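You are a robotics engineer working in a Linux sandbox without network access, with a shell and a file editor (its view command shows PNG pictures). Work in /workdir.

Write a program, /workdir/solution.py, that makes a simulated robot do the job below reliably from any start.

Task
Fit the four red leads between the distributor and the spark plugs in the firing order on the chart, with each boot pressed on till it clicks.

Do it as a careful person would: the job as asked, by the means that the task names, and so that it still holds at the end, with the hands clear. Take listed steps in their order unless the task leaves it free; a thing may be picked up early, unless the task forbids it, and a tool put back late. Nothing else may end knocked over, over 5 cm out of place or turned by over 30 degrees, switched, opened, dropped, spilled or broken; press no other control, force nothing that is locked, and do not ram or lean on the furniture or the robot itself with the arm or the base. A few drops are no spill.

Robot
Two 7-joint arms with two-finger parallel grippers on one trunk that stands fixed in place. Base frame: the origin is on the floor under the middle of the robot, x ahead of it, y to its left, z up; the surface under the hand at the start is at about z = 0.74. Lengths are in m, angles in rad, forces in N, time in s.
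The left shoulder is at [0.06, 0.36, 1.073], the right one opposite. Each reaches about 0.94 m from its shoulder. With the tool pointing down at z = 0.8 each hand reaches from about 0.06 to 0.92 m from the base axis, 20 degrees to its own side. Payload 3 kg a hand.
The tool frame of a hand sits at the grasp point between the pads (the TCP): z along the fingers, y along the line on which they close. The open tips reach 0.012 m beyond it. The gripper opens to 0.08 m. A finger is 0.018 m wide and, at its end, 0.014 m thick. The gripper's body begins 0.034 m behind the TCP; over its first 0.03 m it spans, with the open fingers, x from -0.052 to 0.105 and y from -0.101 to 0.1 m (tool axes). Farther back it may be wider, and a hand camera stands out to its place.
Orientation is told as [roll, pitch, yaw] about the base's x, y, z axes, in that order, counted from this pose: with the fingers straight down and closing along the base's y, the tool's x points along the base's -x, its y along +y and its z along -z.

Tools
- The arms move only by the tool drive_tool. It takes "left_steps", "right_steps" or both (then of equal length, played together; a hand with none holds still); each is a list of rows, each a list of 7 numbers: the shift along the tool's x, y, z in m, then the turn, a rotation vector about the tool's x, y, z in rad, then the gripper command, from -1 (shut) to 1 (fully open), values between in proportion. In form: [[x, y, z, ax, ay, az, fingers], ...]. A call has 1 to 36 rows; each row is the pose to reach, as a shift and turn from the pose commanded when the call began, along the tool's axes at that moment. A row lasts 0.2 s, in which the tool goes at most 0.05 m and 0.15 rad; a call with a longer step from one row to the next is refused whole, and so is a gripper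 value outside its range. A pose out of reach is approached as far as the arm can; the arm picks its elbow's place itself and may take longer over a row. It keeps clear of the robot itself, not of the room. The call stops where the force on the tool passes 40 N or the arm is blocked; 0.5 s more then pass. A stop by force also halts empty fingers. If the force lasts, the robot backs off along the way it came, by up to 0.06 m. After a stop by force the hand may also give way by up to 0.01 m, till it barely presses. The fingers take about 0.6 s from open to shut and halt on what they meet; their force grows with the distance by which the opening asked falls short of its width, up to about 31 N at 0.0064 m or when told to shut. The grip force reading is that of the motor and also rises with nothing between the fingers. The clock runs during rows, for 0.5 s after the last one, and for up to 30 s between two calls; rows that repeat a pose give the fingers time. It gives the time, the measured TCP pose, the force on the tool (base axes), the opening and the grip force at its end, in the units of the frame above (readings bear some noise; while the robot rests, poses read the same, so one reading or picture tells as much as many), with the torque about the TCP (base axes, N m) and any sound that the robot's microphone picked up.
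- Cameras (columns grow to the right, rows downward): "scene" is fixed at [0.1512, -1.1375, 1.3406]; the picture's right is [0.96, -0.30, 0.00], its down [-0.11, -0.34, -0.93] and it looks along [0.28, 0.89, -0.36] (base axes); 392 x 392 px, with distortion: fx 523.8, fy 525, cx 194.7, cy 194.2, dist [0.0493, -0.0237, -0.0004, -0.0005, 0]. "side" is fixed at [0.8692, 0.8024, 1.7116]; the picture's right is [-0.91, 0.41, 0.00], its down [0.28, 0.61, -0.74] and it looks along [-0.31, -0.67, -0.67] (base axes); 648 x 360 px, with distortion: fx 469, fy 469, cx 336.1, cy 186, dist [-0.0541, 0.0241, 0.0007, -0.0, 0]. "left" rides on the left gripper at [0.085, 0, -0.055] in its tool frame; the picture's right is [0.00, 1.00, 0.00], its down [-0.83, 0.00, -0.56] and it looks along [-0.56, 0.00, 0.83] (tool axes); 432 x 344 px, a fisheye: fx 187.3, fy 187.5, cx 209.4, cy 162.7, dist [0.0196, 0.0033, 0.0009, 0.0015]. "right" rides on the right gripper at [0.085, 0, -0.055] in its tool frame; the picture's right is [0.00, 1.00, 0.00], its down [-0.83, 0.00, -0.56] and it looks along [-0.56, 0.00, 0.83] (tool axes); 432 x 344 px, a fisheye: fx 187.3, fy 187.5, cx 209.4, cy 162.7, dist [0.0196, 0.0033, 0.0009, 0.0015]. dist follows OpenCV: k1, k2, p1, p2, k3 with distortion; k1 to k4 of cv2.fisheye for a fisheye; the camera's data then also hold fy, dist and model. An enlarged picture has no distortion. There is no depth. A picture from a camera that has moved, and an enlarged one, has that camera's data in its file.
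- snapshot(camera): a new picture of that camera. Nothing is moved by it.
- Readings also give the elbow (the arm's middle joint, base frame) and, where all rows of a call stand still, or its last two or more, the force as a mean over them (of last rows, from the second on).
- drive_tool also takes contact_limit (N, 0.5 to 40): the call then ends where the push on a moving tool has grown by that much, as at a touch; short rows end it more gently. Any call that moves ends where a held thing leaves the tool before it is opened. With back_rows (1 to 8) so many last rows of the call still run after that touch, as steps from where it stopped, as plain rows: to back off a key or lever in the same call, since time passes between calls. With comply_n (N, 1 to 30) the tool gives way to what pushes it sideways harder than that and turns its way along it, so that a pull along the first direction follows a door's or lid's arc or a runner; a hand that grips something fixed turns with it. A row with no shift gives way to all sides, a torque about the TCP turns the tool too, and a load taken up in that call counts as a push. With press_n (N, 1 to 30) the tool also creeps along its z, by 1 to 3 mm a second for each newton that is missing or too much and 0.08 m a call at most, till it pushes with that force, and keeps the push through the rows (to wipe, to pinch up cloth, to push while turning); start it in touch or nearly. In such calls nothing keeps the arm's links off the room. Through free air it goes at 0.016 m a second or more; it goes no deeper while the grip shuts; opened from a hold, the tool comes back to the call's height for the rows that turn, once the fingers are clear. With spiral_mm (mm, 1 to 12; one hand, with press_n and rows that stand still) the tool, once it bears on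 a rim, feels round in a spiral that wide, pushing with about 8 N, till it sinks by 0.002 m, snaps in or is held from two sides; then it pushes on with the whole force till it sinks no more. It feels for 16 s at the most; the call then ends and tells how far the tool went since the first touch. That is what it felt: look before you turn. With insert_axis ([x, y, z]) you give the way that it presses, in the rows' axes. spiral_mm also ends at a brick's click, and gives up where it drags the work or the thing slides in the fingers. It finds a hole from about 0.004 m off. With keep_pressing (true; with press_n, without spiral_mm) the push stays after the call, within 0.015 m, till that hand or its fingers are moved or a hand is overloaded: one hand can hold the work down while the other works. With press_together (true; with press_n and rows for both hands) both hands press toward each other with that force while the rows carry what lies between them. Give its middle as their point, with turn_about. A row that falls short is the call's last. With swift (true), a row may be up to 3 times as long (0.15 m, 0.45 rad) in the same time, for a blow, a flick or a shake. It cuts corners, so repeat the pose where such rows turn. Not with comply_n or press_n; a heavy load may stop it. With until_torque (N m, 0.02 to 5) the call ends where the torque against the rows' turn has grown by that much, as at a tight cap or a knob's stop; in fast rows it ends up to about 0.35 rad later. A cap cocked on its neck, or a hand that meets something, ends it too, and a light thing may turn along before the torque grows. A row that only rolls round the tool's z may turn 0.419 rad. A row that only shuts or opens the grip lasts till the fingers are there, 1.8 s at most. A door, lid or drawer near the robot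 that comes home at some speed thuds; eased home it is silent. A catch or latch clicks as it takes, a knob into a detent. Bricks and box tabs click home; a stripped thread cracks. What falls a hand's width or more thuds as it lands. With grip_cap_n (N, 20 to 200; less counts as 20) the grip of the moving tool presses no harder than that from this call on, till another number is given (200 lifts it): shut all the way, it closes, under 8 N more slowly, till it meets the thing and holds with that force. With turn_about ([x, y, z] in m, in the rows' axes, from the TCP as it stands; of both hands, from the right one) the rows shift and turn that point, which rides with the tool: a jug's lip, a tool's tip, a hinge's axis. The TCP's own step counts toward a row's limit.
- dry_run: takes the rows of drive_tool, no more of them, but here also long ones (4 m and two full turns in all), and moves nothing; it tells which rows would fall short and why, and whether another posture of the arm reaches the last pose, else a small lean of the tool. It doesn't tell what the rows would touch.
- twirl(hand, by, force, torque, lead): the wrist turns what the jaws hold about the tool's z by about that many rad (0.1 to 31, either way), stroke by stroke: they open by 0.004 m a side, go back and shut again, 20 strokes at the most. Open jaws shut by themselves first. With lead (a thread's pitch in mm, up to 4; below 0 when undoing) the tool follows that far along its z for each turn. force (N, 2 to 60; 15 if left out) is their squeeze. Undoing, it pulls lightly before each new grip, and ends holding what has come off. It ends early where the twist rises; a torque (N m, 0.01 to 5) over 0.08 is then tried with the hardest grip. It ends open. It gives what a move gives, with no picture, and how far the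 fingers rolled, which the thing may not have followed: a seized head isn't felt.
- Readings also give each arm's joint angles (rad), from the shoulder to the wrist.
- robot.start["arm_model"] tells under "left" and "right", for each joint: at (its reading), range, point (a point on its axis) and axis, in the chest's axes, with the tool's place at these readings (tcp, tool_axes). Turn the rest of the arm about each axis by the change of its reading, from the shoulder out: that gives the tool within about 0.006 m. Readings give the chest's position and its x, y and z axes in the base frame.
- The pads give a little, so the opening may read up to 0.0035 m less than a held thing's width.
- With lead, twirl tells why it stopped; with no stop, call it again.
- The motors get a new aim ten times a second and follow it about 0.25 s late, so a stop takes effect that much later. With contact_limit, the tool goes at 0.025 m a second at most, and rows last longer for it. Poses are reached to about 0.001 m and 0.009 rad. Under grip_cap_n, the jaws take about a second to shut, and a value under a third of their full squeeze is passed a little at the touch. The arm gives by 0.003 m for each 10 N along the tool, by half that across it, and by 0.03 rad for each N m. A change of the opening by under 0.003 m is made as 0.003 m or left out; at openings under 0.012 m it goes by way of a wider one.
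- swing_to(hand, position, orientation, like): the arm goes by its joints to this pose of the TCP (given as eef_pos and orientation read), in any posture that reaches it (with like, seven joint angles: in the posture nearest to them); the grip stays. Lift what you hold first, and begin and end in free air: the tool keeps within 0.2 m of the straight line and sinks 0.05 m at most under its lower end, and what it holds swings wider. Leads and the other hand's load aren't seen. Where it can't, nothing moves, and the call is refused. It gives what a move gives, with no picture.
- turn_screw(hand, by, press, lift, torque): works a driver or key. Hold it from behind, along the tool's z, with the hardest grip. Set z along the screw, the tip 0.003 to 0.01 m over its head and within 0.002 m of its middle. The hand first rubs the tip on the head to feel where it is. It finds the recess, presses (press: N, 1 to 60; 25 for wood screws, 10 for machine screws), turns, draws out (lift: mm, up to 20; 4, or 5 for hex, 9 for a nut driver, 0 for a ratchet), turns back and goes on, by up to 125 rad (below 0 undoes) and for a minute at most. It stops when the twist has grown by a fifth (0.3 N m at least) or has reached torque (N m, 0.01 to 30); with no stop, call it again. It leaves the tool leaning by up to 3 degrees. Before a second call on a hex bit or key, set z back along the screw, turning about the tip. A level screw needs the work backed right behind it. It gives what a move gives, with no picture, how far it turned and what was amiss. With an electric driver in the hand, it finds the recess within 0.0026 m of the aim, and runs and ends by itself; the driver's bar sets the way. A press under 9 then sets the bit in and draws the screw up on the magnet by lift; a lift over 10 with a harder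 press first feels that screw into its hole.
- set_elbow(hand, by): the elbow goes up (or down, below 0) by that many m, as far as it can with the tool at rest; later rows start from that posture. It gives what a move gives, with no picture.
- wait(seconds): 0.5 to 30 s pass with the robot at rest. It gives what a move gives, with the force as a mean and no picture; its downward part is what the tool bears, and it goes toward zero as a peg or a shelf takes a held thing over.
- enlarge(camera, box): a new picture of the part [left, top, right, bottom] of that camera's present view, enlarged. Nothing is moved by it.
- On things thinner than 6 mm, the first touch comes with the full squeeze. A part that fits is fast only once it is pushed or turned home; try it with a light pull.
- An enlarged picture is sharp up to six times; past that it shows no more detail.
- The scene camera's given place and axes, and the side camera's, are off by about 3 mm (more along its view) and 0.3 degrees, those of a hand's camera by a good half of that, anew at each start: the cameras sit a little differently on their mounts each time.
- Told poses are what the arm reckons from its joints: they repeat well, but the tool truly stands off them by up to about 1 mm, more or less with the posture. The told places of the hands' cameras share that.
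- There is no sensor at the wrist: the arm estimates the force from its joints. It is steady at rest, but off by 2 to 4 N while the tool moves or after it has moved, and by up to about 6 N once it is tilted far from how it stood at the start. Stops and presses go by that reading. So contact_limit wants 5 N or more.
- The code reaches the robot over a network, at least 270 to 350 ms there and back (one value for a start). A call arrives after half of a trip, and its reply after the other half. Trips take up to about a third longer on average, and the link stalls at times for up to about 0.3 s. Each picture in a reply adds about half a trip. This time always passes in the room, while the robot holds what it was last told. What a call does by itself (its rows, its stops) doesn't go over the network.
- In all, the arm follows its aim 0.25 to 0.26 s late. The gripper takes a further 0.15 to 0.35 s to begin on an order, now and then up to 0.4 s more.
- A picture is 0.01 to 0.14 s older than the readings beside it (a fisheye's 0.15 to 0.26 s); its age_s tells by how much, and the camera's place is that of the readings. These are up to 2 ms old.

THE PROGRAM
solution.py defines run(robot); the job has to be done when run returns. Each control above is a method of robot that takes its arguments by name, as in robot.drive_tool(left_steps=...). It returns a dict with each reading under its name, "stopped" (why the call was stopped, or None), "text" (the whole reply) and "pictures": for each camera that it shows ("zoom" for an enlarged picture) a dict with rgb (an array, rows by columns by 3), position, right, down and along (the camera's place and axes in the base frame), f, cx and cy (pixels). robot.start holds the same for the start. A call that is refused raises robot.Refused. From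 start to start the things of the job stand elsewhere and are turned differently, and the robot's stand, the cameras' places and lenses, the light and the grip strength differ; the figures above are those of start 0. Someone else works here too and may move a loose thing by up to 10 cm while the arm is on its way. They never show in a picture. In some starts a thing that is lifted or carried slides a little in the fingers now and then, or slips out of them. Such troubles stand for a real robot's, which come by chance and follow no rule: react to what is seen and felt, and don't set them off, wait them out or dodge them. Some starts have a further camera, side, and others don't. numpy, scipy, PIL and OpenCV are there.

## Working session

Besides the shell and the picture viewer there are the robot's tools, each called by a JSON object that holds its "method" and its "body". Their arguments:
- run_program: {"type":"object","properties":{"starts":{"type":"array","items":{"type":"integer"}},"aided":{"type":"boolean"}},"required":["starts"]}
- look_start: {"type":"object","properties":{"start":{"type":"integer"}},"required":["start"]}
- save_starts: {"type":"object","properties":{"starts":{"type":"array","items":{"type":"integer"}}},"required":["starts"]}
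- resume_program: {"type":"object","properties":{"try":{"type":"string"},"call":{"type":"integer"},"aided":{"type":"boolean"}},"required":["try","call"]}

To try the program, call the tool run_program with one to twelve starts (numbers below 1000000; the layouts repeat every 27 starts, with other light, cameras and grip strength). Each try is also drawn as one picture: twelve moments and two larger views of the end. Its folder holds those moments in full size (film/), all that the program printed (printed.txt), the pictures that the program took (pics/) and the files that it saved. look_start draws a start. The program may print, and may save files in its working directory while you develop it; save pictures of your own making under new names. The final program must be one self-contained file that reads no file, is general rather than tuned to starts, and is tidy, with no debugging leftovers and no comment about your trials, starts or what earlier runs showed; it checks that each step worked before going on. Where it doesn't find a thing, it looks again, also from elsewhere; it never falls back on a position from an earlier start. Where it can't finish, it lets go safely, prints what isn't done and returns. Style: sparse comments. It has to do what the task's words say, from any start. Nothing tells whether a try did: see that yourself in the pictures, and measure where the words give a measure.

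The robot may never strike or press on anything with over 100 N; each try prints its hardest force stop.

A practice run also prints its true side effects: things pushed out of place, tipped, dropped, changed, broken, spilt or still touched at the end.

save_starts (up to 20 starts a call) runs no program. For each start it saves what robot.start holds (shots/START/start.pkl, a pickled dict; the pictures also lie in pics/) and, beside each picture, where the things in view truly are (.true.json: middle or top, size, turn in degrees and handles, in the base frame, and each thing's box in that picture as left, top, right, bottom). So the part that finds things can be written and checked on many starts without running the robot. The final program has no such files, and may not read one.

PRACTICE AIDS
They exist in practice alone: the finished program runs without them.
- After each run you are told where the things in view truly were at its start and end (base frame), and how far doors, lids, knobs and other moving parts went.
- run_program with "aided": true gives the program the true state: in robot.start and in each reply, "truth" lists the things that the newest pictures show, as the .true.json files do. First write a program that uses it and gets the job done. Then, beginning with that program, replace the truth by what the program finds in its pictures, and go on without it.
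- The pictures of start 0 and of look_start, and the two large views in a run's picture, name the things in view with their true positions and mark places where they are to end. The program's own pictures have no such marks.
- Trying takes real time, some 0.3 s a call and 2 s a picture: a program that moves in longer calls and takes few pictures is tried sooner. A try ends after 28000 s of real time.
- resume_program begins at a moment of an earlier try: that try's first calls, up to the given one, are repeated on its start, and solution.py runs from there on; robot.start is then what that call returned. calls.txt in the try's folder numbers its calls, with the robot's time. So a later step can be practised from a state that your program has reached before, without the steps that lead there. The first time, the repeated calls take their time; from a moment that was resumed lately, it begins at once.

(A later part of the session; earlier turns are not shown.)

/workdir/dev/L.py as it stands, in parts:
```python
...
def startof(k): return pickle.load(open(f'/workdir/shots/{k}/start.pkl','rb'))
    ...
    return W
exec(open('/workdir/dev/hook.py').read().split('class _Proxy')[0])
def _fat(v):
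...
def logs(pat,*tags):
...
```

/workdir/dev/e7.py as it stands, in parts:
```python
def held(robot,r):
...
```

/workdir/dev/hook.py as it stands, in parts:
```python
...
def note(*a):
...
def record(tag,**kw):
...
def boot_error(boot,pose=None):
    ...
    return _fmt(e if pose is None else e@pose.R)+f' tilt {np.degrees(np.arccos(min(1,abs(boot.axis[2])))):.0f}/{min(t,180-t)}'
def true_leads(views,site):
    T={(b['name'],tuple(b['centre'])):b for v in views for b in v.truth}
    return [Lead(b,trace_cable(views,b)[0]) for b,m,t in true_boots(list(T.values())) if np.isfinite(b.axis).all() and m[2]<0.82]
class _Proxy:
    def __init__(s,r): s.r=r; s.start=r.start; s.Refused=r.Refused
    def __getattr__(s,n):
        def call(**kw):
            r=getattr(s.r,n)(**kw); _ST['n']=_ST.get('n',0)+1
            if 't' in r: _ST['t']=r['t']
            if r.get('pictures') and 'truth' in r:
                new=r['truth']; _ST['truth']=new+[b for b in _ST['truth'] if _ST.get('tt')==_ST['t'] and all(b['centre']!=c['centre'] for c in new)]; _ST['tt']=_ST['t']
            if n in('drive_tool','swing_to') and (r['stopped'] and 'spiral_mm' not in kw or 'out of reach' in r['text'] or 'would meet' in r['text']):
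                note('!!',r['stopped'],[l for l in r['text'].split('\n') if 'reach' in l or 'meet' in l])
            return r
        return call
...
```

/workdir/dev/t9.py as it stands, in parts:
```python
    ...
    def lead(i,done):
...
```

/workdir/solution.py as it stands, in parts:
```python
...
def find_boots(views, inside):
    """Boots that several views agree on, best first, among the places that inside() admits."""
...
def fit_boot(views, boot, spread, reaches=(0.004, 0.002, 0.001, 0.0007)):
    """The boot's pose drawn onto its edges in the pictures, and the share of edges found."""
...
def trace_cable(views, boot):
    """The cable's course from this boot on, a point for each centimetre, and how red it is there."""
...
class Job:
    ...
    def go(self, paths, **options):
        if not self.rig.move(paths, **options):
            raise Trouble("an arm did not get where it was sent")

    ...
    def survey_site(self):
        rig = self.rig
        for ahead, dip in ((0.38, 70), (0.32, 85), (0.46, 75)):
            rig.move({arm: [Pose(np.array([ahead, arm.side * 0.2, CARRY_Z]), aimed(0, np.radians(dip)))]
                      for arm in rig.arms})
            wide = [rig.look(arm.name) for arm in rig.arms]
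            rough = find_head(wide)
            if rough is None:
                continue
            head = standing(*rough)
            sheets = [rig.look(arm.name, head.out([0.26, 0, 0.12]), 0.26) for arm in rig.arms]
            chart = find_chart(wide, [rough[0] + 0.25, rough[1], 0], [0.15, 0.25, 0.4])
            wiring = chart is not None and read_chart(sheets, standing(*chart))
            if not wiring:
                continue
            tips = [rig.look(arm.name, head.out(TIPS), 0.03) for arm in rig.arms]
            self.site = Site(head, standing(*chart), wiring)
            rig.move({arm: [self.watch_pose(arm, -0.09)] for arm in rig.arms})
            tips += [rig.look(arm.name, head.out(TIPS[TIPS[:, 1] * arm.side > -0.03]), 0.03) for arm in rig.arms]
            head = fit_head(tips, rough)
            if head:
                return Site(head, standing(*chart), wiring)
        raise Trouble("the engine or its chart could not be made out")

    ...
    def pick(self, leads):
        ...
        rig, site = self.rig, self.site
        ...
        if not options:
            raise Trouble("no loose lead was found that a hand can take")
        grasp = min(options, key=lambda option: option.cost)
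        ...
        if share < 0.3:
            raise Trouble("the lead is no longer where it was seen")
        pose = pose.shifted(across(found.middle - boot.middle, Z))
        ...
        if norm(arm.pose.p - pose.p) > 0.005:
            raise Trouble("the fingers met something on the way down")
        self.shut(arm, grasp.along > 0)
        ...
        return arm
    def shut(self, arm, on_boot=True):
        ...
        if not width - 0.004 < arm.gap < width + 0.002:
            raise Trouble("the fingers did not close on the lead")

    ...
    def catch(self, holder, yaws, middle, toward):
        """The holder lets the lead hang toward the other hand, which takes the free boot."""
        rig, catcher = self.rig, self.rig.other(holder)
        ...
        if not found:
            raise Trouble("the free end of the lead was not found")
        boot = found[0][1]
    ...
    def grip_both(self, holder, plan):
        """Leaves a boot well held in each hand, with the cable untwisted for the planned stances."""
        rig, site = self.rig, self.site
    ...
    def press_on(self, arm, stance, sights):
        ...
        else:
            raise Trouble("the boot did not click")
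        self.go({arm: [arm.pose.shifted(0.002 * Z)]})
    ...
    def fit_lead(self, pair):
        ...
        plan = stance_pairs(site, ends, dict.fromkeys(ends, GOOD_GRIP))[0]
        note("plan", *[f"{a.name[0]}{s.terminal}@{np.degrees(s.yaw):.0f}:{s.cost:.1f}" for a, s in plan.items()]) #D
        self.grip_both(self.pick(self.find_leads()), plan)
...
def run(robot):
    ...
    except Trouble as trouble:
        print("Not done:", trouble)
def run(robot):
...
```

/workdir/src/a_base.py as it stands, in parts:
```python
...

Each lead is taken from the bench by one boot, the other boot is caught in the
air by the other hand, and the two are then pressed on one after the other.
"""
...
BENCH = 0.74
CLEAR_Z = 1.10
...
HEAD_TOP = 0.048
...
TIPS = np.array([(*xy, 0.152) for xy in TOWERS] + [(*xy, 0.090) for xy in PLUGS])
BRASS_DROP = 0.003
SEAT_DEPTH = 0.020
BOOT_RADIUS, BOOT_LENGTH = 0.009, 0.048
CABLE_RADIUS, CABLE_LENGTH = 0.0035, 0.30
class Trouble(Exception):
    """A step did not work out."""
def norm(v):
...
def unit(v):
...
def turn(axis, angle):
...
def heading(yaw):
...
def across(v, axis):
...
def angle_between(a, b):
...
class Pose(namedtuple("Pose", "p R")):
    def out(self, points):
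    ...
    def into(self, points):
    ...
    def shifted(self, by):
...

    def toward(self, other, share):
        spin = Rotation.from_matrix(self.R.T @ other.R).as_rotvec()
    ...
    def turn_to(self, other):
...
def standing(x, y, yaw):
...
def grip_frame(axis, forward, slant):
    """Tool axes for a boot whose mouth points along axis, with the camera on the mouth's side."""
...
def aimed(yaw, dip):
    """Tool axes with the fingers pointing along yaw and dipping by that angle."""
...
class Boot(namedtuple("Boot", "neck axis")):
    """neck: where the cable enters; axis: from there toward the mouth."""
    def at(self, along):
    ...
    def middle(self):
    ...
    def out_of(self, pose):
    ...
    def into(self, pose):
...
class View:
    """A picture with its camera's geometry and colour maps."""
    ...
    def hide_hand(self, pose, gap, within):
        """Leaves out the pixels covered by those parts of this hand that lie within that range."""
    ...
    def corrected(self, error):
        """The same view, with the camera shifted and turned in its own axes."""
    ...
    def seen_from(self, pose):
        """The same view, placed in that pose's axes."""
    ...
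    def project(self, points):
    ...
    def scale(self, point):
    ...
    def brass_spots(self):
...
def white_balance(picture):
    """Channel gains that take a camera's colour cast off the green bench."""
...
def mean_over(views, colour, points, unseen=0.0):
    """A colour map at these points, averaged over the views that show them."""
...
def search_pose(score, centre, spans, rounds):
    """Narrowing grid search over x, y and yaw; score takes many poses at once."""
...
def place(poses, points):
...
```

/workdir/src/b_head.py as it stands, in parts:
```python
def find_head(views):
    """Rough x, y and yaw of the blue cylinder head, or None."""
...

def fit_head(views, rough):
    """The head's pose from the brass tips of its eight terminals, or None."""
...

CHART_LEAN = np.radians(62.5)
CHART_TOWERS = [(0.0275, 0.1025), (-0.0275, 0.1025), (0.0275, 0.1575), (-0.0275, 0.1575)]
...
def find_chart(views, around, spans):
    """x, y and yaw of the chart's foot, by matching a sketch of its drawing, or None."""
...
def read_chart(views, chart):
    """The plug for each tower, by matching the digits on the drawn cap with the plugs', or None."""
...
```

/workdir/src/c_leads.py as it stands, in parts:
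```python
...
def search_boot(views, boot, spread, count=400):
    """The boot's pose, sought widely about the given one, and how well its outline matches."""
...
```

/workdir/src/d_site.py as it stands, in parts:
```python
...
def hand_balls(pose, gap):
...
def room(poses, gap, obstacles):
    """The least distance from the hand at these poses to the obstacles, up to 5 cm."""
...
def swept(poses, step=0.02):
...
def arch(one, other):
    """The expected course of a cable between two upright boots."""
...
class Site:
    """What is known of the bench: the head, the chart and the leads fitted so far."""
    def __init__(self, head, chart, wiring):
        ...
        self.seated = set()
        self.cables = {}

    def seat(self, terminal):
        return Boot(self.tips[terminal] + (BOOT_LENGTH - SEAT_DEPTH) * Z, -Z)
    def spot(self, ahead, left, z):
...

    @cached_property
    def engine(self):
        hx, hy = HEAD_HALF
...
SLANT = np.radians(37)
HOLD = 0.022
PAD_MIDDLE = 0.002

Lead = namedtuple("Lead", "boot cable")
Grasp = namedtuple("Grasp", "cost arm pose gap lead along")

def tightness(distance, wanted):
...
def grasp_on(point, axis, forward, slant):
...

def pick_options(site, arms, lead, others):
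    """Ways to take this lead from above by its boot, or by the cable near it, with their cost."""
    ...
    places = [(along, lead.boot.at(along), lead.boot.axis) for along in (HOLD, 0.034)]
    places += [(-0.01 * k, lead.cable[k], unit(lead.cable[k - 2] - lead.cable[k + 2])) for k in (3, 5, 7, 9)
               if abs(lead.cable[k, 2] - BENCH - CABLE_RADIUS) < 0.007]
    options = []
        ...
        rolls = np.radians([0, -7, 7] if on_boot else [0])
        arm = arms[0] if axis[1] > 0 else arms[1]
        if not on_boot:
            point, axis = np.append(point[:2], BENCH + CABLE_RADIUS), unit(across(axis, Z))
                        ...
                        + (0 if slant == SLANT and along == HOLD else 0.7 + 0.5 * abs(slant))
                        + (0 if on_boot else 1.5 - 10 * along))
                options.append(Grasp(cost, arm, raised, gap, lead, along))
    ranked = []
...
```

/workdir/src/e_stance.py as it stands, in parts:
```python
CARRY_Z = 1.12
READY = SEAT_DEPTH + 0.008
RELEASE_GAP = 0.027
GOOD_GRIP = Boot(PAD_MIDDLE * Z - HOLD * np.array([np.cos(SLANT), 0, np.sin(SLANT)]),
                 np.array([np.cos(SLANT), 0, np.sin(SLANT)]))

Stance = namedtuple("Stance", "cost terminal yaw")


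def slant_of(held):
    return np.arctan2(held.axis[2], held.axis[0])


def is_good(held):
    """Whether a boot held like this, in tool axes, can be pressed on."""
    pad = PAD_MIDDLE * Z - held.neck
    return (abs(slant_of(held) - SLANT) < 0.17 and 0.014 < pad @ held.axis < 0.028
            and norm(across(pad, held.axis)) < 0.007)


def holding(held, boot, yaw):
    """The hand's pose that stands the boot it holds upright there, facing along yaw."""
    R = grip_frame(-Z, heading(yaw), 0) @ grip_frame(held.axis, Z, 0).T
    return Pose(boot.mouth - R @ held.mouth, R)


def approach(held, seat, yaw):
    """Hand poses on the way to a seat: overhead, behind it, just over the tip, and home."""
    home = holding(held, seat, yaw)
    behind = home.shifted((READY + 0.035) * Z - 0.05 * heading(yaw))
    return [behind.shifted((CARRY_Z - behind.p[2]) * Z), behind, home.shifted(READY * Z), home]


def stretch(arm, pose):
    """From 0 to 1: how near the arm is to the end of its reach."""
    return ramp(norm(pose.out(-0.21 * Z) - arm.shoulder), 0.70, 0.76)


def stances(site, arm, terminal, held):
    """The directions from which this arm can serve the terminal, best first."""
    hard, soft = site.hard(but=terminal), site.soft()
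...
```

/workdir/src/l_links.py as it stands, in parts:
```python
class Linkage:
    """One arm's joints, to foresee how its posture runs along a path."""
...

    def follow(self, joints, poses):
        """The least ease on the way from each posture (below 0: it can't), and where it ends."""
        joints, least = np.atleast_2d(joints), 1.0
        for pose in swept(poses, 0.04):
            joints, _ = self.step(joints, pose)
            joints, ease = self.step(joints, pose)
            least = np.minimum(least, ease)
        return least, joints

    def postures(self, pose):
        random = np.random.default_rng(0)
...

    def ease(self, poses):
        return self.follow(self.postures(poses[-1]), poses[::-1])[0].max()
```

```bash
cd /workdir && python3 - <<'EOF'
s=open('src/a_base.py').read()
s=s.replace("BRASS_DROP = 0.003","BRASS_DROP = 0.0022")
s=s.replace('''Each lead is taken from the bench by one boot, the other boot is caught in the
air by the other hand, and the two are then pressed on one after the other.''','''Each lead is lifted from the bench by one end. The hands then catch its hanging
boots in turn till both hold one well, and press them on one after the other.''')
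open('src/a_base.py','w').write(s)

s=open('src/b_head.py').read()
a=s.index('def fit_head'); b=s.index('CHART_LEAN =')
new='''def brass_misses(view, points):
    return view.brass_spots.query(view.project(points))[0] / view.scale(points)


def calibrate(groups, rough):
    """The head's x, y and yaw and each camera's mounting error, from the brass in its group of views."""
    spread = np.array([0.02, 0.02, 0.1, 0.0005] + [0.0017, 0.0017, 0.0025, 0.003, 0.003, 0.003] * len(groups))

    def sights(scaled):
        values = scaled * spread
        tips = standing(*(rough + values[:3])).out(TIPS + (values[3] - BRASS_DROP) * Z)
        return [(view.corrected(error), tips) for group, error in zip(groups, values[4:].reshape(-1, 6))
                for view in group]

    def residuals(scaled, matches):
        miss = np.vstack([((view.project(tips) - spots) / view.scale(tips)[:, None])[near]
                          for (view, tips), (spots, near) in zip(sights(scaled), matches)]) / 0.0007
        return np.append(np.sign(miss) * np.sqrt(2 * np.log1p(miss ** 2 / 2)), scaled)

    scaled = np.zeros(len(spread))
    for gate in (0.006, 0.003, 0.002):
        matches = [(view.brass_spots.data[view.brass_spots.query(view.project(tips))[1]],
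                    brass_misses(view, tips) < gate) for view, tips in sights(scaled)]
        scaled = least_squares(residuals, scaled, args=(matches,)).x
    values = scaled * spread
    return rough + values[:3], values[4:].reshape(-1, 6)


def fit_head(groups, rough):
    """The head's pose, from the brass tips of its eight terminals, and the cameras' errors; or None."""
    views, tips = sum(groups, []), TIPS - BRASS_DROP * Z

    def score(poses):
        return sum(np.exp(-(brass_misses(view, place(poses, tips)) / 0.006) ** 2).sum(1) for view in views)

    pose, _ = search_pose(score, rough, [0.021, 0.03, 0.1], 5)
    seen = sum(brass_misses(view, standing(*pose).out(tips)) < 0.005 for view in views)
    if (seen > 0).sum() < 7 or seen.sum() < 14:
        return None
    pose, errors = calibrate(groups, pose)
    head = standing(*pose)
    labels = [mean_over(views, "light", head.out([(side * 0.026, y + dy, HEAD_TOP)
                                                  for _, y in PLUGS for dy in (-0.006, 0.006)])).mean()
              for side in (-1, 1)]
    return head if labels[0] > labels[1] else standing(*pose[:2], pose[2] + np.pi), errors


'''
open('src/b_head.py','w').write(s[:a]+new+s[b:])

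s=open('src/d_site.py').read()
s=s.replace('''        self.cables = {}
''','''        self.cables = {}
        self.failures = []
''',1)
s=s.replace('''    @cached_property
    def engine(self):''','''    def dislike(self, pose):
        """A cost for trying again what has failed from about this pose."""
        return sum(1.5 for failed in self.failures if norm(failed.p - pose.p) < 0.02 and failed.turn_to(pose) < 0.3)

    @cached_property
    def engine(self):''')
s=s.replace('Grasp = namedtuple("Grasp", "cost arm pose gap lead along")','Grasp = namedtuple("Grasp", "cost pose gap lead along")')
s=s.replace("def pick_options(site, arms, lead, others):","def pick_options(site, lead, others):")
s=s.replace("        arm = arms[0] if axis[1] > 0 else arms[1]\n","")
s=s.replace("for k in (3, 5, 7, 9)\n               if abs","for k in range(3, 16, 2)\n               if abs")
s=s.replace("+ (0 if on_boot else 1.5 - 10 * along))","+ (0 if on_boot else 1.5 - 15 * along) + site.dislike(raised))")
s=s.replace("Grasp(cost, arm, raised, gap, lead, along)","Grasp(cost, raised, gap, lead, along)")
open('src/d_site.py','w').write(s)

open('src/e_stance.py','w').write('''CARRY_Z = 1.12
SHOW_Z = 1.24
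READY = SEAT_DEPTH + 0.008
RELEASE_GAP = 0.027
GOOD_AXIS = np.array([np.cos(SLANT), 0, np.sin(SLANT)])
GOOD_GRIP = Boot(PAD_MIDDLE * Z - HOLD * GOOD_AXIS, GOOD_AXIS)

Stance = namedtuple("Stance", "cost terminal yaw")
Approach = namedtuple("Approach", "top behind ready home")
Showing = namedtuple("Showing", "holder boot eyes catcher")


def grip_fault(held):
    """How far from good a grip is, given the boot in tool axes; over 1 it can't be pressed on."""
    pad = PAD_MIDDLE * Z - held.neck
    return max(angle_between(held.axis, GOOD_AXIS) / 0.35, abs(pad @ held.axis - HOLD) / 0.013,
               norm(across(pad, held.axis)) / 0.008)


def holding(held, boot, yaw):
    """The hand's pose that stands the boot it holds upright there, facing along yaw."""
    R = grip_frame(-Z, heading(yaw), 0) @ grip_frame(held.axis, Z, 0).T
    return Pose(boot.mouth - R @ held.mouth, R)


def approach(held, seat, yaw):
    """Hand poses on the way to a seat: overhead, behind it, just over the tip, and home."""
    home = holding(held, seat, yaw)
    behind = home.shifted((READY + 0.035) * Z - 0.05 * heading(yaw))
    return Approach(behind.at_height(CARRY_Z), behind, home.shifted(READY * Z), home)


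def showing(held, spent, middle, toward, holder_yaw, catcher_yaw):
    """How one hand lets a lead hang toward the other, with spent metres of its cable behind the grip."""
    neck = np.append(middle[:2], SHOW_Z) - (0.1 - 0.25 * spent) * toward
    lean = turn(np.cross(Z, toward), np.radians(45 + 560 * spent))
    upright = holding(held, Boot(np.zeros(3), -Z), holder_yaw)
    boot = Boot(neck + (0.187 - 0.65 * spent) * toward - (0.175 - 0.3 * spent) * Z, unit(0.28 * toward - Z))
    forward = heading(catcher_yaw)
    aside = np.cross(Z, forward)
    eyes = [Pose(boot.middle - 0.08 * forward + offset * aside + 0.12 * Z, aimed(catcher_yaw, np.radians(66)))
            for offset in np.array([-0.06, 0.06]) + 0.06 * (aside @ toward)]
    return Showing(Pose(neck + lean @ upright.p, lean @ upright.R), boot, eyes,
                   grasp_on(boot.at(HOLD), boot.axis, forward, SLANT))


def stances(site, arm, terminal, held, ease):
    """The directions from which this arm can serve the terminal, best first."""
    hard, soft = site.hard(but=terminal), site.soft()
    hard = hard[norm(hard[:, :2] - site.tips[terminal, :2]) < 0.42]
    options = []
    for swing in np.radians(np.arange(-130, 101, 5)):
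        yaw = arm.inward - arm.side * swing
        poses = approach(held, site.seat(terminal), yaw)
        if room(poses[2:], RELEASE_GAP, hard) > -0.001 and (leeway := ease(arm, poses)) > 0.02:
            path = swept(poses)
            cost = (4 * tightness(room(path, RELEASE_GAP, hard), 0.008) ** 2 + 2 * tightness(leeway, 0.25) ** 2
                    + 0.5 * tightness(room(path, RELEASE_GAP, soft), 0.01) + 0.12 * swing ** 2
                    + site.dislike(poses.home))
            options.append(Stance(cost, terminal, yaw))
    return sorted(options)


def plan_stances(site, ends, held, ease):
    """A stance for each arm that leaves the hands room beside each other."""
    first, second = ends
    plans = []
    for one, two in product(*(stances(site, arm, ends[arm], held[arm], ease)[:14] for arm in ends)):
        moving = approach(held[first], site.seat(one.terminal), one.yaw)
        waiting = approach(held[second], site.seat(two.terminal), two.yaw)
        apart = min(room(moving, RELEASE_GAP, hand_balls(waiting.behind, 0.018)),
                    room(moving[:1], RELEASE_GAP, hand_balls(waiting.top, 0.018)))
        plans.append((one.cost + two.cost + 3 * tightness(apart, 0.05), {first: one, second: two}))
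    if not plans:
        raise Trouble("the hands have no way to these terminals")
    return min(plans, key=lambda plan: plan[0])[1]


''')
s=open('src/a_base.py').read()
s=s.replace('''    def toward(self, other, share):''','''    def at_height(self, z):
        return self.shifted((z - self.p[2]) * Z)

    def backed(self, by):
        return self.shifted(-by * self.R[:, 2])

    def toward(self, other, share):''')
open('src/a_base.py','w').write(s)

open('src/m_rig.py','w').write('''UPRIGHT_TOOL = np.diag([-1.0, 1.0, -1.0])


class Arm:
    """One arm's last readings and what its hand holds."""

    def __init__(self, start, name, side):
        self.name, self.side = name, side
        self.inward = -side * np.pi / 2
        self.links = Linkage(start, name, side)
        self.opening = 0.08
        self.boot, self.spent = None, 0.0
        self.way_out = []
        self.read(start)

    def read(self, reply):
        tilt = Rotation.from_euler("xyz", reply[f"{self.name}_orientation"]).as_matrix()
        self.pose = Pose(np.array(reply[f"{self.name}_eef_pos"]), tilt @ UPRIGHT_TOOL)
        self.joints = np.array(reply[f"{self.name}_joint angles"])
        self.gap = reply[f"{self.name}_finger_gap"]
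        self.force = np.array(reply[f"{self.name}_force"])
        if self.gap < 0.003:
            self.boot = None

    def ease_at_best(self, poses):
        return self.links.follow(self.links.postures(poses[-1]), poses[::-1]).max()

    def ease_from_here(self, poses):
        return self.links.follow(self.joints[None], [self.pose, *poses])[0]


class Rig:
    """The robot's controls, in base-frame poses."""

    def __init__(self, robot):
        self.robot = robot
        self.arms = self.left, self.right = Arm(robot.start, "left", 1), Arm(robot.start, "right", -1)
        pictures = {arm: robot.start["pictures"][arm.name] for arm in self.arms}
        self.gains = {arm: white_balance(picture) for arm, picture in pictures.items()}
        self.lenses = {arm: View(picture).seen_from(arm.pose) for arm, picture in pictures.items()}
        self.mounts = dict.fromkeys(self.arms, np.zeros(6))

    def read(self, reply):
        for arm in self.arms:
            arm.read(reply)
        return reply

    def other(self, arm):
        return self.left if arm is self.right else self.right

    def send(self, tracks, **options):
        steps = {f"{arm.name}_steps": [[*arm.pose.into(pose.p).tolist(),
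                                        *Rotation.from_matrix(arm.pose.R.T @ pose.R).as_rotvec().tolist(),
                                        float(np.clip(arm.opening / 0.04 - 1, -1, 1))] for pose in track]
                 for arm, track in tracks.items()}
        try:
            return self.read(self.robot.drive_tool(**steps, **options))
        except self.robot.Refused as refusal:
            raise Trouble(f"a move was refused: {refusal}") from None

    def move(self, paths, step=0.04, **options):
        """Straight lines through each arm's poses, in step; True if all arrived."""
        tracks = {arm: [arm.pose] for arm in paths}
        for leg in range(max(map(len, paths.values()))):
            ends = {arm: (tracks[arm][-1], path[min(leg, len(path) - 1)]) for arm, path in paths.items()}
            count = int(np.ceil(max(max(norm(b.p - a.p) / step, a.turn_to(b) / 0.11, 0.1) for a, b in ends.values())))
            for arm, (a, b) in ends.items():
                tracks[arm] += [a.toward(b, k / count) for k in range(1, count + 1)]
        tracks = {arm: track[1:] + track[-1:] for arm, track in tracks.items()}
        for first in range(0, max(map(len, tracks.values())), 24):
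            part = {arm: track[first:first + 24] for arm, track in tracks.items()}
            if self.send(part, **options)["stopped"]:
                return False
            if any(norm(arm.pose.p - track[-1].p) > 0.008 or arm.pose.turn_to(track[-1]) > 0.035
                   for arm, track in part.items()):
                return False
        return True

    def set_opening(self, arm, opening):
        arm.opening = opening
        self.send({arm: [arm.pose] * 3})

    def prepare(self, arm, poses):
        """Swings the empty arm, where it stands, to a posture that will carry it along these poses."""
        postures = np.vstack([arm.joints, arm.links.postures(arm.pose)])
        ease = arm.links.follow(postures, [arm.pose, *poses])
        merit = np.minimum(ease, 0.3) - 0.015 * norm(postures - arm.joints)
        note("prepare", arm.name, ease[0], ease.max()) #D
        for best in np.argsort(-merit)[:5]:
            if merit[best] < merit[0] + 0.03:
                return
            try:
                self.read(self.robot.swing_to(
                    hand=arm.name, position=arm.pose.p.tolist(), like=postures[best].tolist(),
                    orientation=Rotation.from_matrix(arm.pose.R @ UPRIGHT_TOOL).as_euler("xyz").tolist()))
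                note("swung", norm(postures[0] - arm.joints), norm(postures[best] - arm.joints), ease[best], arm.ease_from_here(poses)) #D
                return
            except self.robot.Refused:
                note("swing refused") #D
                continue

    def look(self, arm, points=None, margin=0.0):
        """A new picture from this hand, enlarged to take in the points with that margin in metres."""
        if points is None:
            picture, within = self.robot.snapshot(camera=arm.name)["pictures"][arm.name], np.inf
        else:
            lens, points = self.lenses[arm], arm.pose.into(np.reshape(points, (-1, 3)))
            pixels = lens.project(points)
            low, high = pixels.min(0), pixels.max(0)
            half = min((high - low).max() / 2 + margin * lens.scale(points.mean(0)), lens.size.min() / 2 - 1)
            centre = np.clip((low + high) / 2, half, lens.size - half)
            box = np.round([*(centre - half), *(centre + half)]).astype(int).tolist()
            picture = self.robot.enlarge(camera=arm.name, box=box)["pictures"]["zoom"]
            within = norm(points - lens.position).max() - 0.025
        view = View(picture, self.gains[arm]).corrected(self.mounts[arm])
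        for hand in self.arms:
            view.hide_hand(hand.pose, hand.gap, within)
        return view


''')
s=open('src/l_links.py').read()
a=s.index('    def follow'); b=s.index('    def postures')
s=s[:a]+'''    def follow(self, joints, poses):
        """The least ease on the way from each posture; below 0 the arm can't follow."""
        least = 1.0
        for pose in swept(poses, 0.04):
            joints, ease = self.step(self.step(joints, pose)[0], pose)
            least = np.minimum(least, ease)
        return least

'''+s[b:s.index('    def ease(')].rstrip()+'\n\n\n'
open('src/l_links.py','w').write(s)
EOF
cat > src/r_job.py <<'EOF'
ATTEMPTS = 6
CATCH_GAP = 0.06
WATCH_PLACES = [(-0.11, 0.22), (-0.02, 0.15), (0.11, 0.19)]


class Job:
    def __init__(self, robot):
        self.rig = Rig(robot)
        self.site = None
        self.attempt = 0
        self.trying = None

    @property
    def holders(self):
        return [arm for arm in self.rig.arms if arm.boot]

    def go(self, paths, **options):
        holders = self.holders
        arrived = self.rig.move(paths, **options)
        if holders != self.holders:
            raise Trouble("the lead slipped out of the fingers")
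        if not arrived:
            raise Trouble("an arm did not get where it was sent")

    def watch_pose(self, arm, ahead, aside):
        return Pose(self.site.spot(ahead, arm.side * aside, CLEAR_Z), aimed(arm.inward, np.radians(100)))

    def park_pose(self, arm):
        return Pose(self.site.spot(-0.05, arm.side * 0.36, 1.2), aimed(arm.inward, np.radians(80)))

    def survey_site(self):
        """Finds the engine and its chart, reads the chart and calibrates the cameras."""
        rig = self.rig
        for ahead, dip in ((0.38, 70), (0.32, 85), (0.46, 75), (0.28, 60)):
            rig.move({arm: [Pose(np.array([ahead, arm.side * 0.2, CARRY_Z]), aimed(0, np.radians(dip)))]
                      for arm in rig.arms})
            wide = [rig.look(arm) for arm in rig.arms]
            rough = find_head(wide)
            if rough is None:
                continue
            head = standing(*rough)
            sheets = [rig.look(arm, head.out([0.26, 0, 0.12]), 0.26) for arm in rig.arms]
            chart = find_chart(wide, [rough[0] + 0.25, rough[1], 0], [0.15, 0.25, 0.4])
            wiring = chart is not None and read_chart(sheets, standing(*chart))
            if not wiring:
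                continue
            groups = [[rig.look(arm, head.out(TIPS), 0.03)] for arm in rig.arms]
            for forth, aside, z, dip in ((-0.09, 0.2, CLEAR_Z, 100), (-0.03, 0.16, 1.0, 55)):
                rig.move({arm: [Pose(np.array([rough[0] + forth, rough[1] + arm.side * aside, z]),
                                     aimed(arm.inward, np.radians(dip)))] for arm in rig.arms})
                for arm, group in zip(rig.arms, groups):
                    group.append(rig.look(arm, head.out(TIPS[TIPS[:, 1] * arm.side > -0.03]), 0.02))
            self.rise()
            record("head", left=groups[0], right=groups[1], rough=rough) #D
            if found := fit_head(groups, rough):
                rig.mounts = dict(zip(rig.arms, found[1]))
                note("head", found[0].p * 1000, found[1], wiring) #D
                return Site(found[0], standing(*chart), wiring)
        raise Trouble("the engine or its chart could not be made out")

    def rise(self):
        self.rig.move({arm: [arm.pose.at_height(max(arm.pose.p[2], CARRY_Z))] for arm in self.rig.arms}, step=0.025)

    def inspect(self):
        """Notes where the chart stands now, and which terminals show their brass again."""
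        rig, site = self.rig, self.site
        self.go({arm: [self.watch_pose(arm, *WATCH_PLACES[0])] for arm in rig.arms})
        wide = [rig.look(arm) for arm in rig.arms]
        before = [*site.chart.p[:2], np.arctan2(site.chart.R[1, 0], site.chart.R[0, 0])]
        chart = find_chart(wide, before, [0.1, 0.1, 0.2])
        note("chart", None if chart is None else chart - before) #D
        if chart is not None and norm((chart - before)[:2]) > 0.02:
            site.chart = standing(*chart)
        if site.seated:
            views = [rig.look(arm, site.tips, 0.03) for arm in rig.arms]
            record("bare", views=views, site=site) #D
            misses = np.array([brass_misses(view, site.tips - BRASS_DROP * Z) for view in views])
            site.seated -= set(np.flatnonzero(misses.max(0) < 0.003).tolist())

    def find_leads(self):
        """The loose boots, each with its cable; later attempts look from elsewhere and more widely."""
        rig, site = self.rig, self.site
        shift, margin = [(0, 0.21), (0.03, 0.26), (-0.03, 0.32)][self.attempt % 3]
        places = {arm: [self.watch_pose(arm, ahead + shift, aside + shift) for ahead, aside in WATCH_PLACES]
                  for arm in rig.arms}
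        views = {arm: [] for arm in rig.arms}
        for number in range(len(WATCH_PLACES)):
            self.go({arm: [places[arm][number]] for arm in rig.arms})
            for arm in rig.arms:
                views[arm].append(rig.look(arm, site.spot(-0.01, arm.side * 0.19, BENCH), margin))
        everything = sum(views.values(), [])
        record("leads", views=everything, site=site) #D
        found = sum((find_boots(group, site.is_open) for group in views.values()), [])
        leads = []
        for score, boot in sorted(found, key=lambda pair: -pair[0]):
            if all(norm(boot.middle - lead.boot.middle) > 0.016 for lead in leads):
                cable, red = trace_cable(everything, boot)
                if red[:15].mean() > 0.5:
                    leads.append(Lead(boot, cable, score))
        return leads

    def showing(self, holder, held, spent=0.0, plan=None, share=0.0):
        """How this hand shows its lead to the other, both turned by that share toward their stances."""
        site, catcher = self.site, self.rig.other(holder)
        if not plan:
            return showing(held, spent, site.head.p, heading(holder.inward), holder.inward, catcher.inward)
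        mine, other = (site.tips[plan[arm].terminal] for arm in (holder, catcher))
        return showing(held, spent, (mine + other) / 2, unit(across(other - mine, Z)),
                       *(arm.inward + share * (plan[arm].yaw - arm.inward) for arm in (holder, catcher)))

    def lifting(self, arm, pose, held, spent):
        """The way of a hand that has taken a lead at this pose: up, and on to where it shows it."""
        shown = self.showing(arm, held, spent).holder
        return [pose.at_height(SHOW_Z - 0.08), Pose(np.append(pose.p[:2], shown.p[2]), shown.R), shown]

    def choose_grasp(self, leads):
        """The best grasp on a loose lead, with the arm for it and that arm's whole way."""
        grasps = [grasp for lead in leads for grasp in pick_options(self.site, lead, leads)]
        best = (np.inf, None, None, None)
        for grasp in sorted(grasps, key=lambda grasp: grasp.cost):
            for arm in self.rig.arms:
                way = [grasp.pose.at_height(CLEAR_Z), grasp.pose,
                       *self.lifting(arm, grasp.pose, grasp.held, grasp.spent)]
                cost = grasp.cost + 0.4 * angle_between(grasp.pose.R[:, 1], way[-1].R[:, 1]) ** 2
                if cost < best[0] and (ease := arm.ease_at_best(way)) > 0.02:
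                    best = min(best, (cost + 2 * tightness(ease, 0.25) ** 2, grasp, arm, way), key=lambda it: it[0])
        if best[1] is None:
            raise Trouble("no loose lead was found that a hand can take")
        return best[1:]

    def pick(self):
        """Takes a lead off the bench and holds it up."""
        rig = self.rig
        leads = self.find_leads() #D
        grasp, arm, way = self.choose_grasp(self.find_leads() if 0 else leads)
        pose, boot = grasp.pose, grasp.lead.boot
        note("pick", len(leads), arm.name, grasp.cost, grasp.spent, np.degrees(np.arcsin(grasp.held.axis[2])), boot.middle, "err", boot_error(boot)) #D
        self.go({hand: [self.park_pose(hand)] for hand in rig.arms})
        rig.prepare(arm, way)
        arm.opening, arm.way_out, self.trying = grasp.gap, way[:1], pose
        views = []
        for path in ([way[0], pose.shifted(0.13 * Z)], [pose.shifted(0.04 * Z)]):
            self.go({arm: path})
            views.append(rig.look(arm, boot.middle, 0.055))
        record("close", views=views, boot=boot) #D
        lying = abs(boot.middle[2] - BENCH - BOOT_RADIUS) < 0.001
        found, match = fit_boot(views, boot, [0.003, 0.003, 0.0005 if lying else 0.004, 0.06, 0.06, 0.005 if lying else 0.1])
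        note("close", match, "err", boot_error(found)) #D
        if not grasp.spent:
            if match < 0.5:
                raise Trouble("the lead is no longer where it was seen")
            pose = pose.shifted(found.middle - boot.middle)
        rig.move({arm: [pose.shifted(0.025 * Z), pose]}, contact_limit=8)
        if norm(arm.pose.p - pose.p) > 0.005:
            raise Trouble("the fingers met something on the way down")
        self.shut(arm, grasp.held, grasp.spent)
        self.go({arm: way[2:3]}, step=0.025)
        arm.way_out, self.trying = [], None
        self.go({arm: way[3:]}, step=0.025)

    def shut(self, arm, held, spent=0.0):
        opening, width = arm.opening, 2 * (CABLE_RADIUS if spent else BOOT_RADIUS)
        self.rig.set_opening(arm, 0)
        note("shut", arm.name, arm.gap) #D
        if not width - 0.0035 < arm.gap < width + 0.002:
            self.rig.set_opening(arm, opening)
            raise Trouble("the fingers did not close on the lead")
        arm.boot, arm.spent = held, spent

    def let_go(self, arm, opening):
        arm.boot = None
        self.rig.set_opening(arm, opening)

    def measure_grip(self, arm):
        """Sees how the boot sits in the hand; True if it can be pressed on like that."""
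        view = self.rig.look(arm, arm.pose.out(arm.boot.at(0.026)), 0.04).seen_from(arm.pose)
        record("grip", views=[view], boot=arm.boot, pose=arm.pose) #D
        boot, match = fit_boot([view], arm.boot, [0.007, 0.001, 0.007, 0.15, 0.02, 0.15])
        note("grip", arm.name, match, "fault", grip_fault(boot), "err", boot_error(boot.out_of(arm.pose), arm.pose)) #D
        if match > 0.55:
            arm.boot = Boot(boot.neck * [1, 0, 1], unit(boot.axis * [1, 0, 1]))
        return match > 0.55 and grip_fault(arm.boot) < 1 and arm.gap > 0.0145

    def catch(self, holder, shown):
        """The holder lets the lead hang toward the other hand, which takes the free boot."""
        rig, catcher = self.rig, self.rig.other(holder)
        catcher.opening = CATCH_GAP
        self.go({holder: [shown.holder]}, step=0.025)
        views, expected = [], shown.boot.middle
        for eye in shown.eyes + [eye.shifted(-0.03 * Z).backed(0.04) for eye in shown.eyes[::-1]]:
            self.go({catcher: [eye]})
            views.append(rig.look(catcher, expected, 0.07 + 0.025 * len(views)))
            found = find_boots(views, lambda points: norm(points - expected) < 0.04 * (len(views) + 1), 10) if views[1:] else []
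            if found := [(score - 3 * norm(boot.middle - expected), boot) for score, boot in found if boot.middle[2] > 0.95]:
                break
        else:
            record("hang", views=views, expected=expected) #D
            raise Trouble("the free end of the lead was not found")
        record("hang", views=views, expected=expected) #D
        boot = max(found, key=lambda pair: pair[0])[1]
        note("hang", len(views), len(found), "off", boot.middle - expected, np.degrees(angle_between(boot.axis, -Z)), "err", boot_error(boot)) #D
        forward = across(shown.eyes[0].R[:, 2], Z)
        pose = grasp_on(boot.at(HOLD), boot.axis, forward, SLANT)
        catcher.way_out = [pose.backed(0.09)]
        self.go({catcher: [pose.backed(0.09), pose.backed(0.05)]})
        views.append(rig.look(catcher, boot.middle, 0.05))
        record("near", views=views[-1:], boot=boot) #D
        boot, match = fit_boot(views[-1:], *search_boot(views, boot, [0.006] * 3 + [0.1] * 3)[:1], [0.002] * 3 + [0.04] * 3)
        note("near", match, "err", boot_error(boot)) #D
        if match < 0.5:
            raise Trouble("the free end of the lead is no longer where it was seen")
        pose = grasp_on(boot.at(HOLD), boot.axis, forward, SLANT)
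        self.go({catcher: [pose.backed(0.035), pose]}, step=0.02)
        self.shut(catcher, GOOD_GRIP)
        catcher.way_out = []

    def hand_over(self, keeper):
        """With both ends held up side by side, the other hand lets go of its end."""
        giver = self.rig.other(keeper)
        self.go({arm: [self.showing(arm, arm.boot, arm.spent).holder] for arm in self.rig.arms}, step=0.025)
        self.let_go(giver, CATCH_GAP)
        self.go({giver: [giver.pose.backed(0.05), self.park_pose(giver)]})

    def way_to(self, stance, held=GOOD_GRIP):
        return approach(held, self.site.seat(stance.terminal), stance.yaw)

    def grip_both(self, giver, plan):
        """Leaves a boot well held in each hand, with the cable untwisted for the planned stances."""
        rig, keeper = self.rig, self.rig.other(giver)
        first = self.showing(giver, giver.boot, giver.spent)
        options = []
        for share in (1, 0.8, 0.6, 0.3, 0):
            second = self.showing(keeper, GOOD_GRIP, 0, plan, share)
            ways = {keeper: [*first.eyes, first.catcher, self.showing(keeper, GOOD_GRIP).holder, second.holder,
                             *self.way_to(plan[keeper])],
                    giver: [*second.eyes, second.catcher, *self.way_to(plan[giver])]}
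            ease = min(arm.ease_at_best([self.park_pose(arm), *way]) for arm, way in ways.items())
            options.append((min(ease, 0.15) + 0.1 * share, share, ways))
        _, share, ways = max(options, key=lambda option: option[0])
        note("share", share, [round(option[0], 2) for option in options]) #D
        self.go({keeper: [self.park_pose(keeper)]})
        rig.prepare(keeper, ways[keeper])
        self.catch(giver, first)
        self.hand_over(keeper)
        rig.prepare(giver, ways[giver])
        self.catch(keeper, self.showing(keeper, keeper.boot, 0, plan, share))

    def push_home(self, arm, home):
        """Feels the boot onto the tip below it and pushes in small steps; True once it clicks."""
        rig = self.rig
        self.go({arm: [home.shifted((SEAT_DEPTH + 0.002) * Z)]}, step=0.005)
        reply = rig.send({arm: [arm.pose] * 3}, press_n=12, spiral_mm=4, insert_axis=(-Z @ arm.pose.R).tolist())
        note("spiral", arm.pose.p - home.p, arm.force, (reply["stopped"] or "")[29:70]) #D
        if arm.pose.p[2] - home.p[2] > 0.016 or norm(across(arm.pose.p - home.p, Z)) > 0.009:
            return False
        forces = [] #D
        for _ in range(20):
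            height = arm.pose.p[2] - home.p[2]
            if "snap" in reply["text"] or height < -0.005 or not arm.boot:
                break
            step = 0.003 if height > 0.006 and arm.force[2] < 12 else 0.0012
            reply = rig.send({arm: [arm.pose.shifted(-step * Z)] * 2})
            forces.append(f"{1000 * (arm.pose.p[2] - home.p[2]):.1f}:{arm.force[2]:.0f}") #D
            if reply["stopped"]:
                break
        note("push", "snap" in reply["text"], *forces) #D
        return "snap" in reply["text"]

    def press_on(self, arm, stance):
        """From behind its terminal, presses the boot on till it clicks, lets go and leaves."""
        rig, site = self.rig, self.site
        for _ in range(3):
            good, way = self.measure_grip(arm), self.way_to(stance, arm.boot)
            if not good or room(way[2:], RELEASE_GAP, site.hard()) < -0.002:
                raise Trouble("the boot has shifted in the fingers")
            arm.way_out, self.trying = [way.behind], way.home
            self.go({arm: [way.ready]}, step=0.02)
            if self.measure_grip(arm) and norm(arm.pose.out(arm.boot.mouth) - site.tips[stance.terminal]) < 0.014:
                way = self.way_to(stance, arm.boot)
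                arm.way_out = [way.ready, way.behind]
                self.go({arm: [way.ready]})
                if self.push_home(arm, way.home):
                    break
            self.go({arm: arm.way_out}, step=0.008)
        else:
            raise Trouble("the boot did not click")
        site.seated.add(stance.terminal)
        rig.send({arm: [arm.pose.shifted(0.0002 * max(arm.force[2] - 4, 0) * Z)] * 2})
        self.let_go(arm, RELEASE_GAP)
        arm.way_out, self.trying = [way.behind, way.top], None
        self.go({arm: [arm.pose.backed(0.03), way.behind]}, step=0.015)
        self.go({arm: [way.top, self.park_pose(arm)]})
        arm.way_out = []

    def pull_off(self, arm, stance):
        """Takes a boot off its terminal again, to fit its lead anew."""
        rig, way = self.rig, self.way_to(stance)
        self.go({arm: [self.park_pose(arm)]})
        rig.prepare(arm, way)
        arm.opening, arm.way_out, self.trying = RELEASE_GAP, [way.behind, way.top], way.home
        self.go({arm: [way.top, way.behind]})
        arm.way_out.insert(0, way.home.backed(0.03))
        self.go({arm: [way.home.backed(0.03), way.home]}, contact_limit=10)
        self.shut(arm, GOOD_GRIP)
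        for _ in range(12):
            if rig.send({arm: [arm.pose.shifted(0.0015 * Z)] * 2})["stopped"] or arm.gap < 0.0145:
                break
            note("pull", arm.pose.p - way.home.p, arm.force) #D
            if arm.pose.p[2] > way.home.p[2] + 0.006 and arm.force[2] > -10:
                self.site.seated.discard(stance.terminal)
                arm.way_out, self.trying = [way.ready, way.behind], None
                return self.back_out()
        self.let_go(arm, RELEASE_GAP)
        raise Trouble("a boot would not come off again")

    def back_out(self):
        """Each hand leaves the way it came; empty ones park."""
        for arm in self.rig.arms:
            for pose in arm.way_out + ([] if arm.boot else [self.park_pose(arm)]):
                if pose.p[2] > CLEAR_Z > arm.pose.p[2]:
                    self.rig.move({arm: [arm.pose.at_height(CLEAR_Z)]}, step=0.02)
                self.rig.move({arm: [pose]}, step=0.02)
            arm.way_out = []

    def fit_lead(self, pair):
        rig, site = self.rig, self.site
        ends = zip(rig.arms, sorted(pair, key=lambda terminal: -site.tips[terminal, 1]))
        ends = dict(sorted(ends, key=lambda end: -end[1]))
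        site.cables.pop(pair, None)
        plan = plan_stances(site, ends, dict.fromkeys(ends, GOOD_GRIP), Arm.ease_at_best)
        note("plan", *[f"{a.name[0]}{s.terminal}@{np.degrees(s.yaw):.0f}:{s.cost:.1f}" for a, s in plan.items()]) #D
        for arm in ends:
            if ends[arm] in site.seated:
                self.pull_off(arm, plan[arm])
        if self.holders:
            self.rise()
        else:
            self.pick()
        if len(self.holders) == 2:
            self.hand_over(min(rig.arms, key=lambda arm: grip_fault(arm.boot) + (arm.gap < 0.0145)))
        if not self.holders:
            raise Trouble("the lead slipped out of the fingers")
        self.grip_both(self.holders[0], plan)
        if not all([self.measure_grip(arm) for arm in ends]):
            raise Trouble("a boot sits badly in the fingers")
        plan = plan_stances(site, ends, {arm: arm.boot for arm in ends}, Arm.ease_from_here)
        note("plan", *[f"{a.name[0]}{s.terminal}@{np.degrees(s.yaw):.0f}:{s.cost:.1f}" for a, s in plan.items()]) #D
        self.go({arm: self.way_to(plan[arm], arm.boot)[:2] for arm in ends}, step=0.025)
        for arm in ends:
            self.press_on(arm, plan[arm])
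        site.cables[pair] = arch(*(site.seat(terminal).neck for terminal in pair))

    def put_down(self):
        """Lays a lead that can't be fitted on the bench in front of the engine."""
        rig, site = self.rig, self.site
        for arm in self.holders[1:]:
            self.let_go(arm, CATCH_GAP)
        for arm in self.holders:
            if all((tower in site.seated) == (plug in site.seated) for tower, plug in site.wiring):
                self.rise()
                self.back_out()
                low = Pose(site.spot(-0.12, arm.side * 0.17, BENCH + 0.025), aimed(arm.inward, np.radians(100)))
                rig.move({arm: [low.at_height(CARRY_Z + 0.05), low.shifted(0.1 * Z)]}, step=0.02)
                rig.move({arm: [low]}, contact_limit=8)
            self.let_go(arm, 0.03)
        self.back_out()

    def unfitted(self):
        """The pairs of terminals still to join: rear towers before front ones, inner plugs before outer."""
        return sorted((pair for pair in self.site.wiring if not self.site.seated.issuperset(pair)),
                      key=lambda pair: (-TIPS[pair[0], 0], abs(TIPS[pair[1], 1])))

    def run(self):
        self.site = site = self.survey_site()
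        attempts = dict.fromkeys(site.wiring, 0)
        pair = None
        for _ in range(5 * ATTEMPTS):
            try:
                if not self.holders:
                    self.inspect()
                    pair = next((pair for pair in self.unfitted() if attempts[pair] < ATTEMPTS), None)
                    if pair is None:
                        break
                self.attempt = attempts[pair]
                attempts[pair] += 1
                self.fit_lead(pair)
            except Trouble as trouble:
                print("Trying again:", trouble)
                note("TROUBLE", trouble) #D
                site.failures += [self.trying] if self.trying else []
                self.trying = None
                self.back_out()
                if self.holders and attempts[pair] == ATTEMPTS:
                    self.put_down()
        self.put_down()
        for tower, plug in self.unfitted():
            print(f"Not done: the lead for plug {plug - 3} is not fitted.")


def run(robot):
    try:
        Job(robot).run()
    except Trouble as trouble:
        print("Not done:", trouble)


EOF
python3 - <<'EOF'
s=open('/workdir/src/d_site.py').read()
s=s.replace('Lead = namedtuple("Lead", "boot cable")','Lead = namedtuple("Lead", "boot cable score")')
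s=s.replace('"cost pose gap lead along")','"cost pose gap lead held spent")')
s=s.replace("options.append(Grasp(cost, raised, gap, lead, along))","""held = Boot(point - max(along, 0) * way, way).into(raised)
                options.append(Grasp(cost + 2 * tightness(lead.score, 0.8), raised, gap, lead, held, max(-along, 0)))""")
open('/workdir/src/d_site.py','w').write(s)
s=open('/workdir/dev/hook.py').read()
a=s.index('def true_leads'); b=s.index('class _Proxy')
open('/workdir/dev/hook.py','w').write(s[:a]+s[b:])
EOF
dev/build.sh hook && python3 -m pyflakes solution.py 2>/dev/null | head; cat > dev/t10.py <<'EOF'
from L import *
class R: start=startof(0)
for k in (0,3,6):
    R.start=startof(k); J=Job(R); e=next(logs(f'016_start{k}','leads')); site=J.site=e.site
    for pair in J.unfitted():
        t0=time.time()
        ends = zip(J.rig.arms, sorted(pair, key=lambda terminal: -site.tips[terminal, 1]))
        ends = dict(sorted(ends, key=lambda end: -end[1]))
        plan = plan_stances(site, ends, dict.fromkeys(ends, GOOD_GRIP), Arm.ease_at_best)
        o=''
        for giver in J.rig.arms:
            keeper=J.rig.other(giver); first=J.showing(giver,GOOD_GRIP); o+=' |'
            for share in (1,.8,.6,.3,0):
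                second = J.showing(keeper, GOOD_GRIP, 0, plan, share)
                ways = {keeper: [*first.eyes, first.catcher, J.showing(keeper, GOOD_GRIP).holder, second.holder,*J.way_to(plan[keeper])], giver: [*second.eyes, second.catcher, *J.way_to(plan[giver])]}
                o+=' '+'/'.join(f'{arm.ease_at_best([J.park_pose(arm), *way]):.2f}' for arm, way in ways.items())
        print(k,*[f"{a.name[0]}{s.terminal}@{np.degrees(s.yaw):.0f}:{s.cost:.1f}" for a, s in plan.items()],o,f'{time.time()-t0:.0f}s')
        site.seated|=set(pair); site.cables[pair] = arch(*(site.seat(terminal).neck for terminal in pair))
EOF
cd dev && python3 t10.py
```

```text
0 r6@90:0.0 l2@-90:0.0  | 0.47/0.50 0.47/0.50 0.47/0.50 0.47/0.50 0.47/0.50 | 0.34/0.63 0.34/0.63 0.34/0.63 0.34/0.63 0.34/0.63 4s
0 r7@140:0.1 l3@5:1.6  | 0.30/0.04 0.42/0.04 0.48/0.04 0.54/0.04 0.55/0.04 | -0.09/0.55 -0.11/0.55 -0.12/0.55 -0.13/0.55 -0.14/0.55 3s
0 l5@-90:0.0 r1@15:0.2  | 0.05/0.55 0.05/0.55 0.05/0.55 0.03/0.55 0.00/0.55 | 0.45/0.19 0.45/0.21 0.45/0.27 0.45/0.22 0.45/0.08 3s
0 l4@-140:0.1 r0@-10:0.7  | -1.72/0.47 -1.77/0.51 -1.80/0.53 -1.81/0.53 -1.81/0.53 | 0.23/-1.13 0.38/-0.74 0.45/-0.43 0.50/-0.37 0.50/-0.51 2s
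3 r6@95:0.0 l2@-90:0.0  | 0.20/0.34 0.20/0.34 0.20/0.34 0.20/0.34 0.20/0.34 | 0.22/0.26 0.22/0.26 0.22/0.25 0.22/0.24 0.22/0.22 4s
3 r7@15:1.6 l3@-185:0.4  | -0.63/0.35 -0.63/0.35 -0.63/0.35 -0.63/0.35 -0.63/0.35 | 0.01/-0.63 0.22/-0.63 0.23/-0.63 0.23/-0.63 0.24/-0.63 3s
3 l5@-95:0.0 r1@5:0.9  | 0.04/0.26 0.10/0.26 0.10/0.26 0.10/0.26 0.10/0.24 | 0.20/0.10 0.21/0.07 0.21/-0.05 0.21/0.08 0.21/0.06 3s
3 l4@-140:0.1 r0@-5:1.7  | 0.01/0.56 0.05/0.55 0.05/0.51 0.05/0.34 0.05/0.18 | 0.24/0.05 0.24/0.05 0.25/0.05 0.25/0.05 0.26/0.05 2s
6 r6@90:0.0 l2@-90:0.0  | 0.34/0.43 0.34/0.43 0.34/0.43 0.34/0.43 0.34/0.43 | 0.34/0.60 0.34/0.60 0.34/0.60 0.34/0.60 0.34/0.60 4s
6 r7@140:0.1 l3@0:1.4  | -0.28/0.17 0.13/0.19 0.29/0.20 0.38/0.17 0.38/0.09 | 0.04/0.38 0.03/0.38 0.03/0.38 0.03/0.38 0.03/0.38 3s
6 l5@-90:0.0 r1@15:0.2  | 0.09/0.50 0.10/0.50 0.10/0.50 0.09/0.50 0.07/0.50 | 0.44/0.25 0.44/0.29 0.44/0.29 0.44/0.27 0.44/0.10 3s
6 l4@-140:0.1 r0@-10:0.7  | -0.16/0.33 -0.28/0.38 -0.33/0.38 -0.36/0.38 -0.40/0.38 | 0.04/-0.01 0.26/-0.01 0.37/-0.01 0.38/-0.01 0.38/-0.01 3s
```

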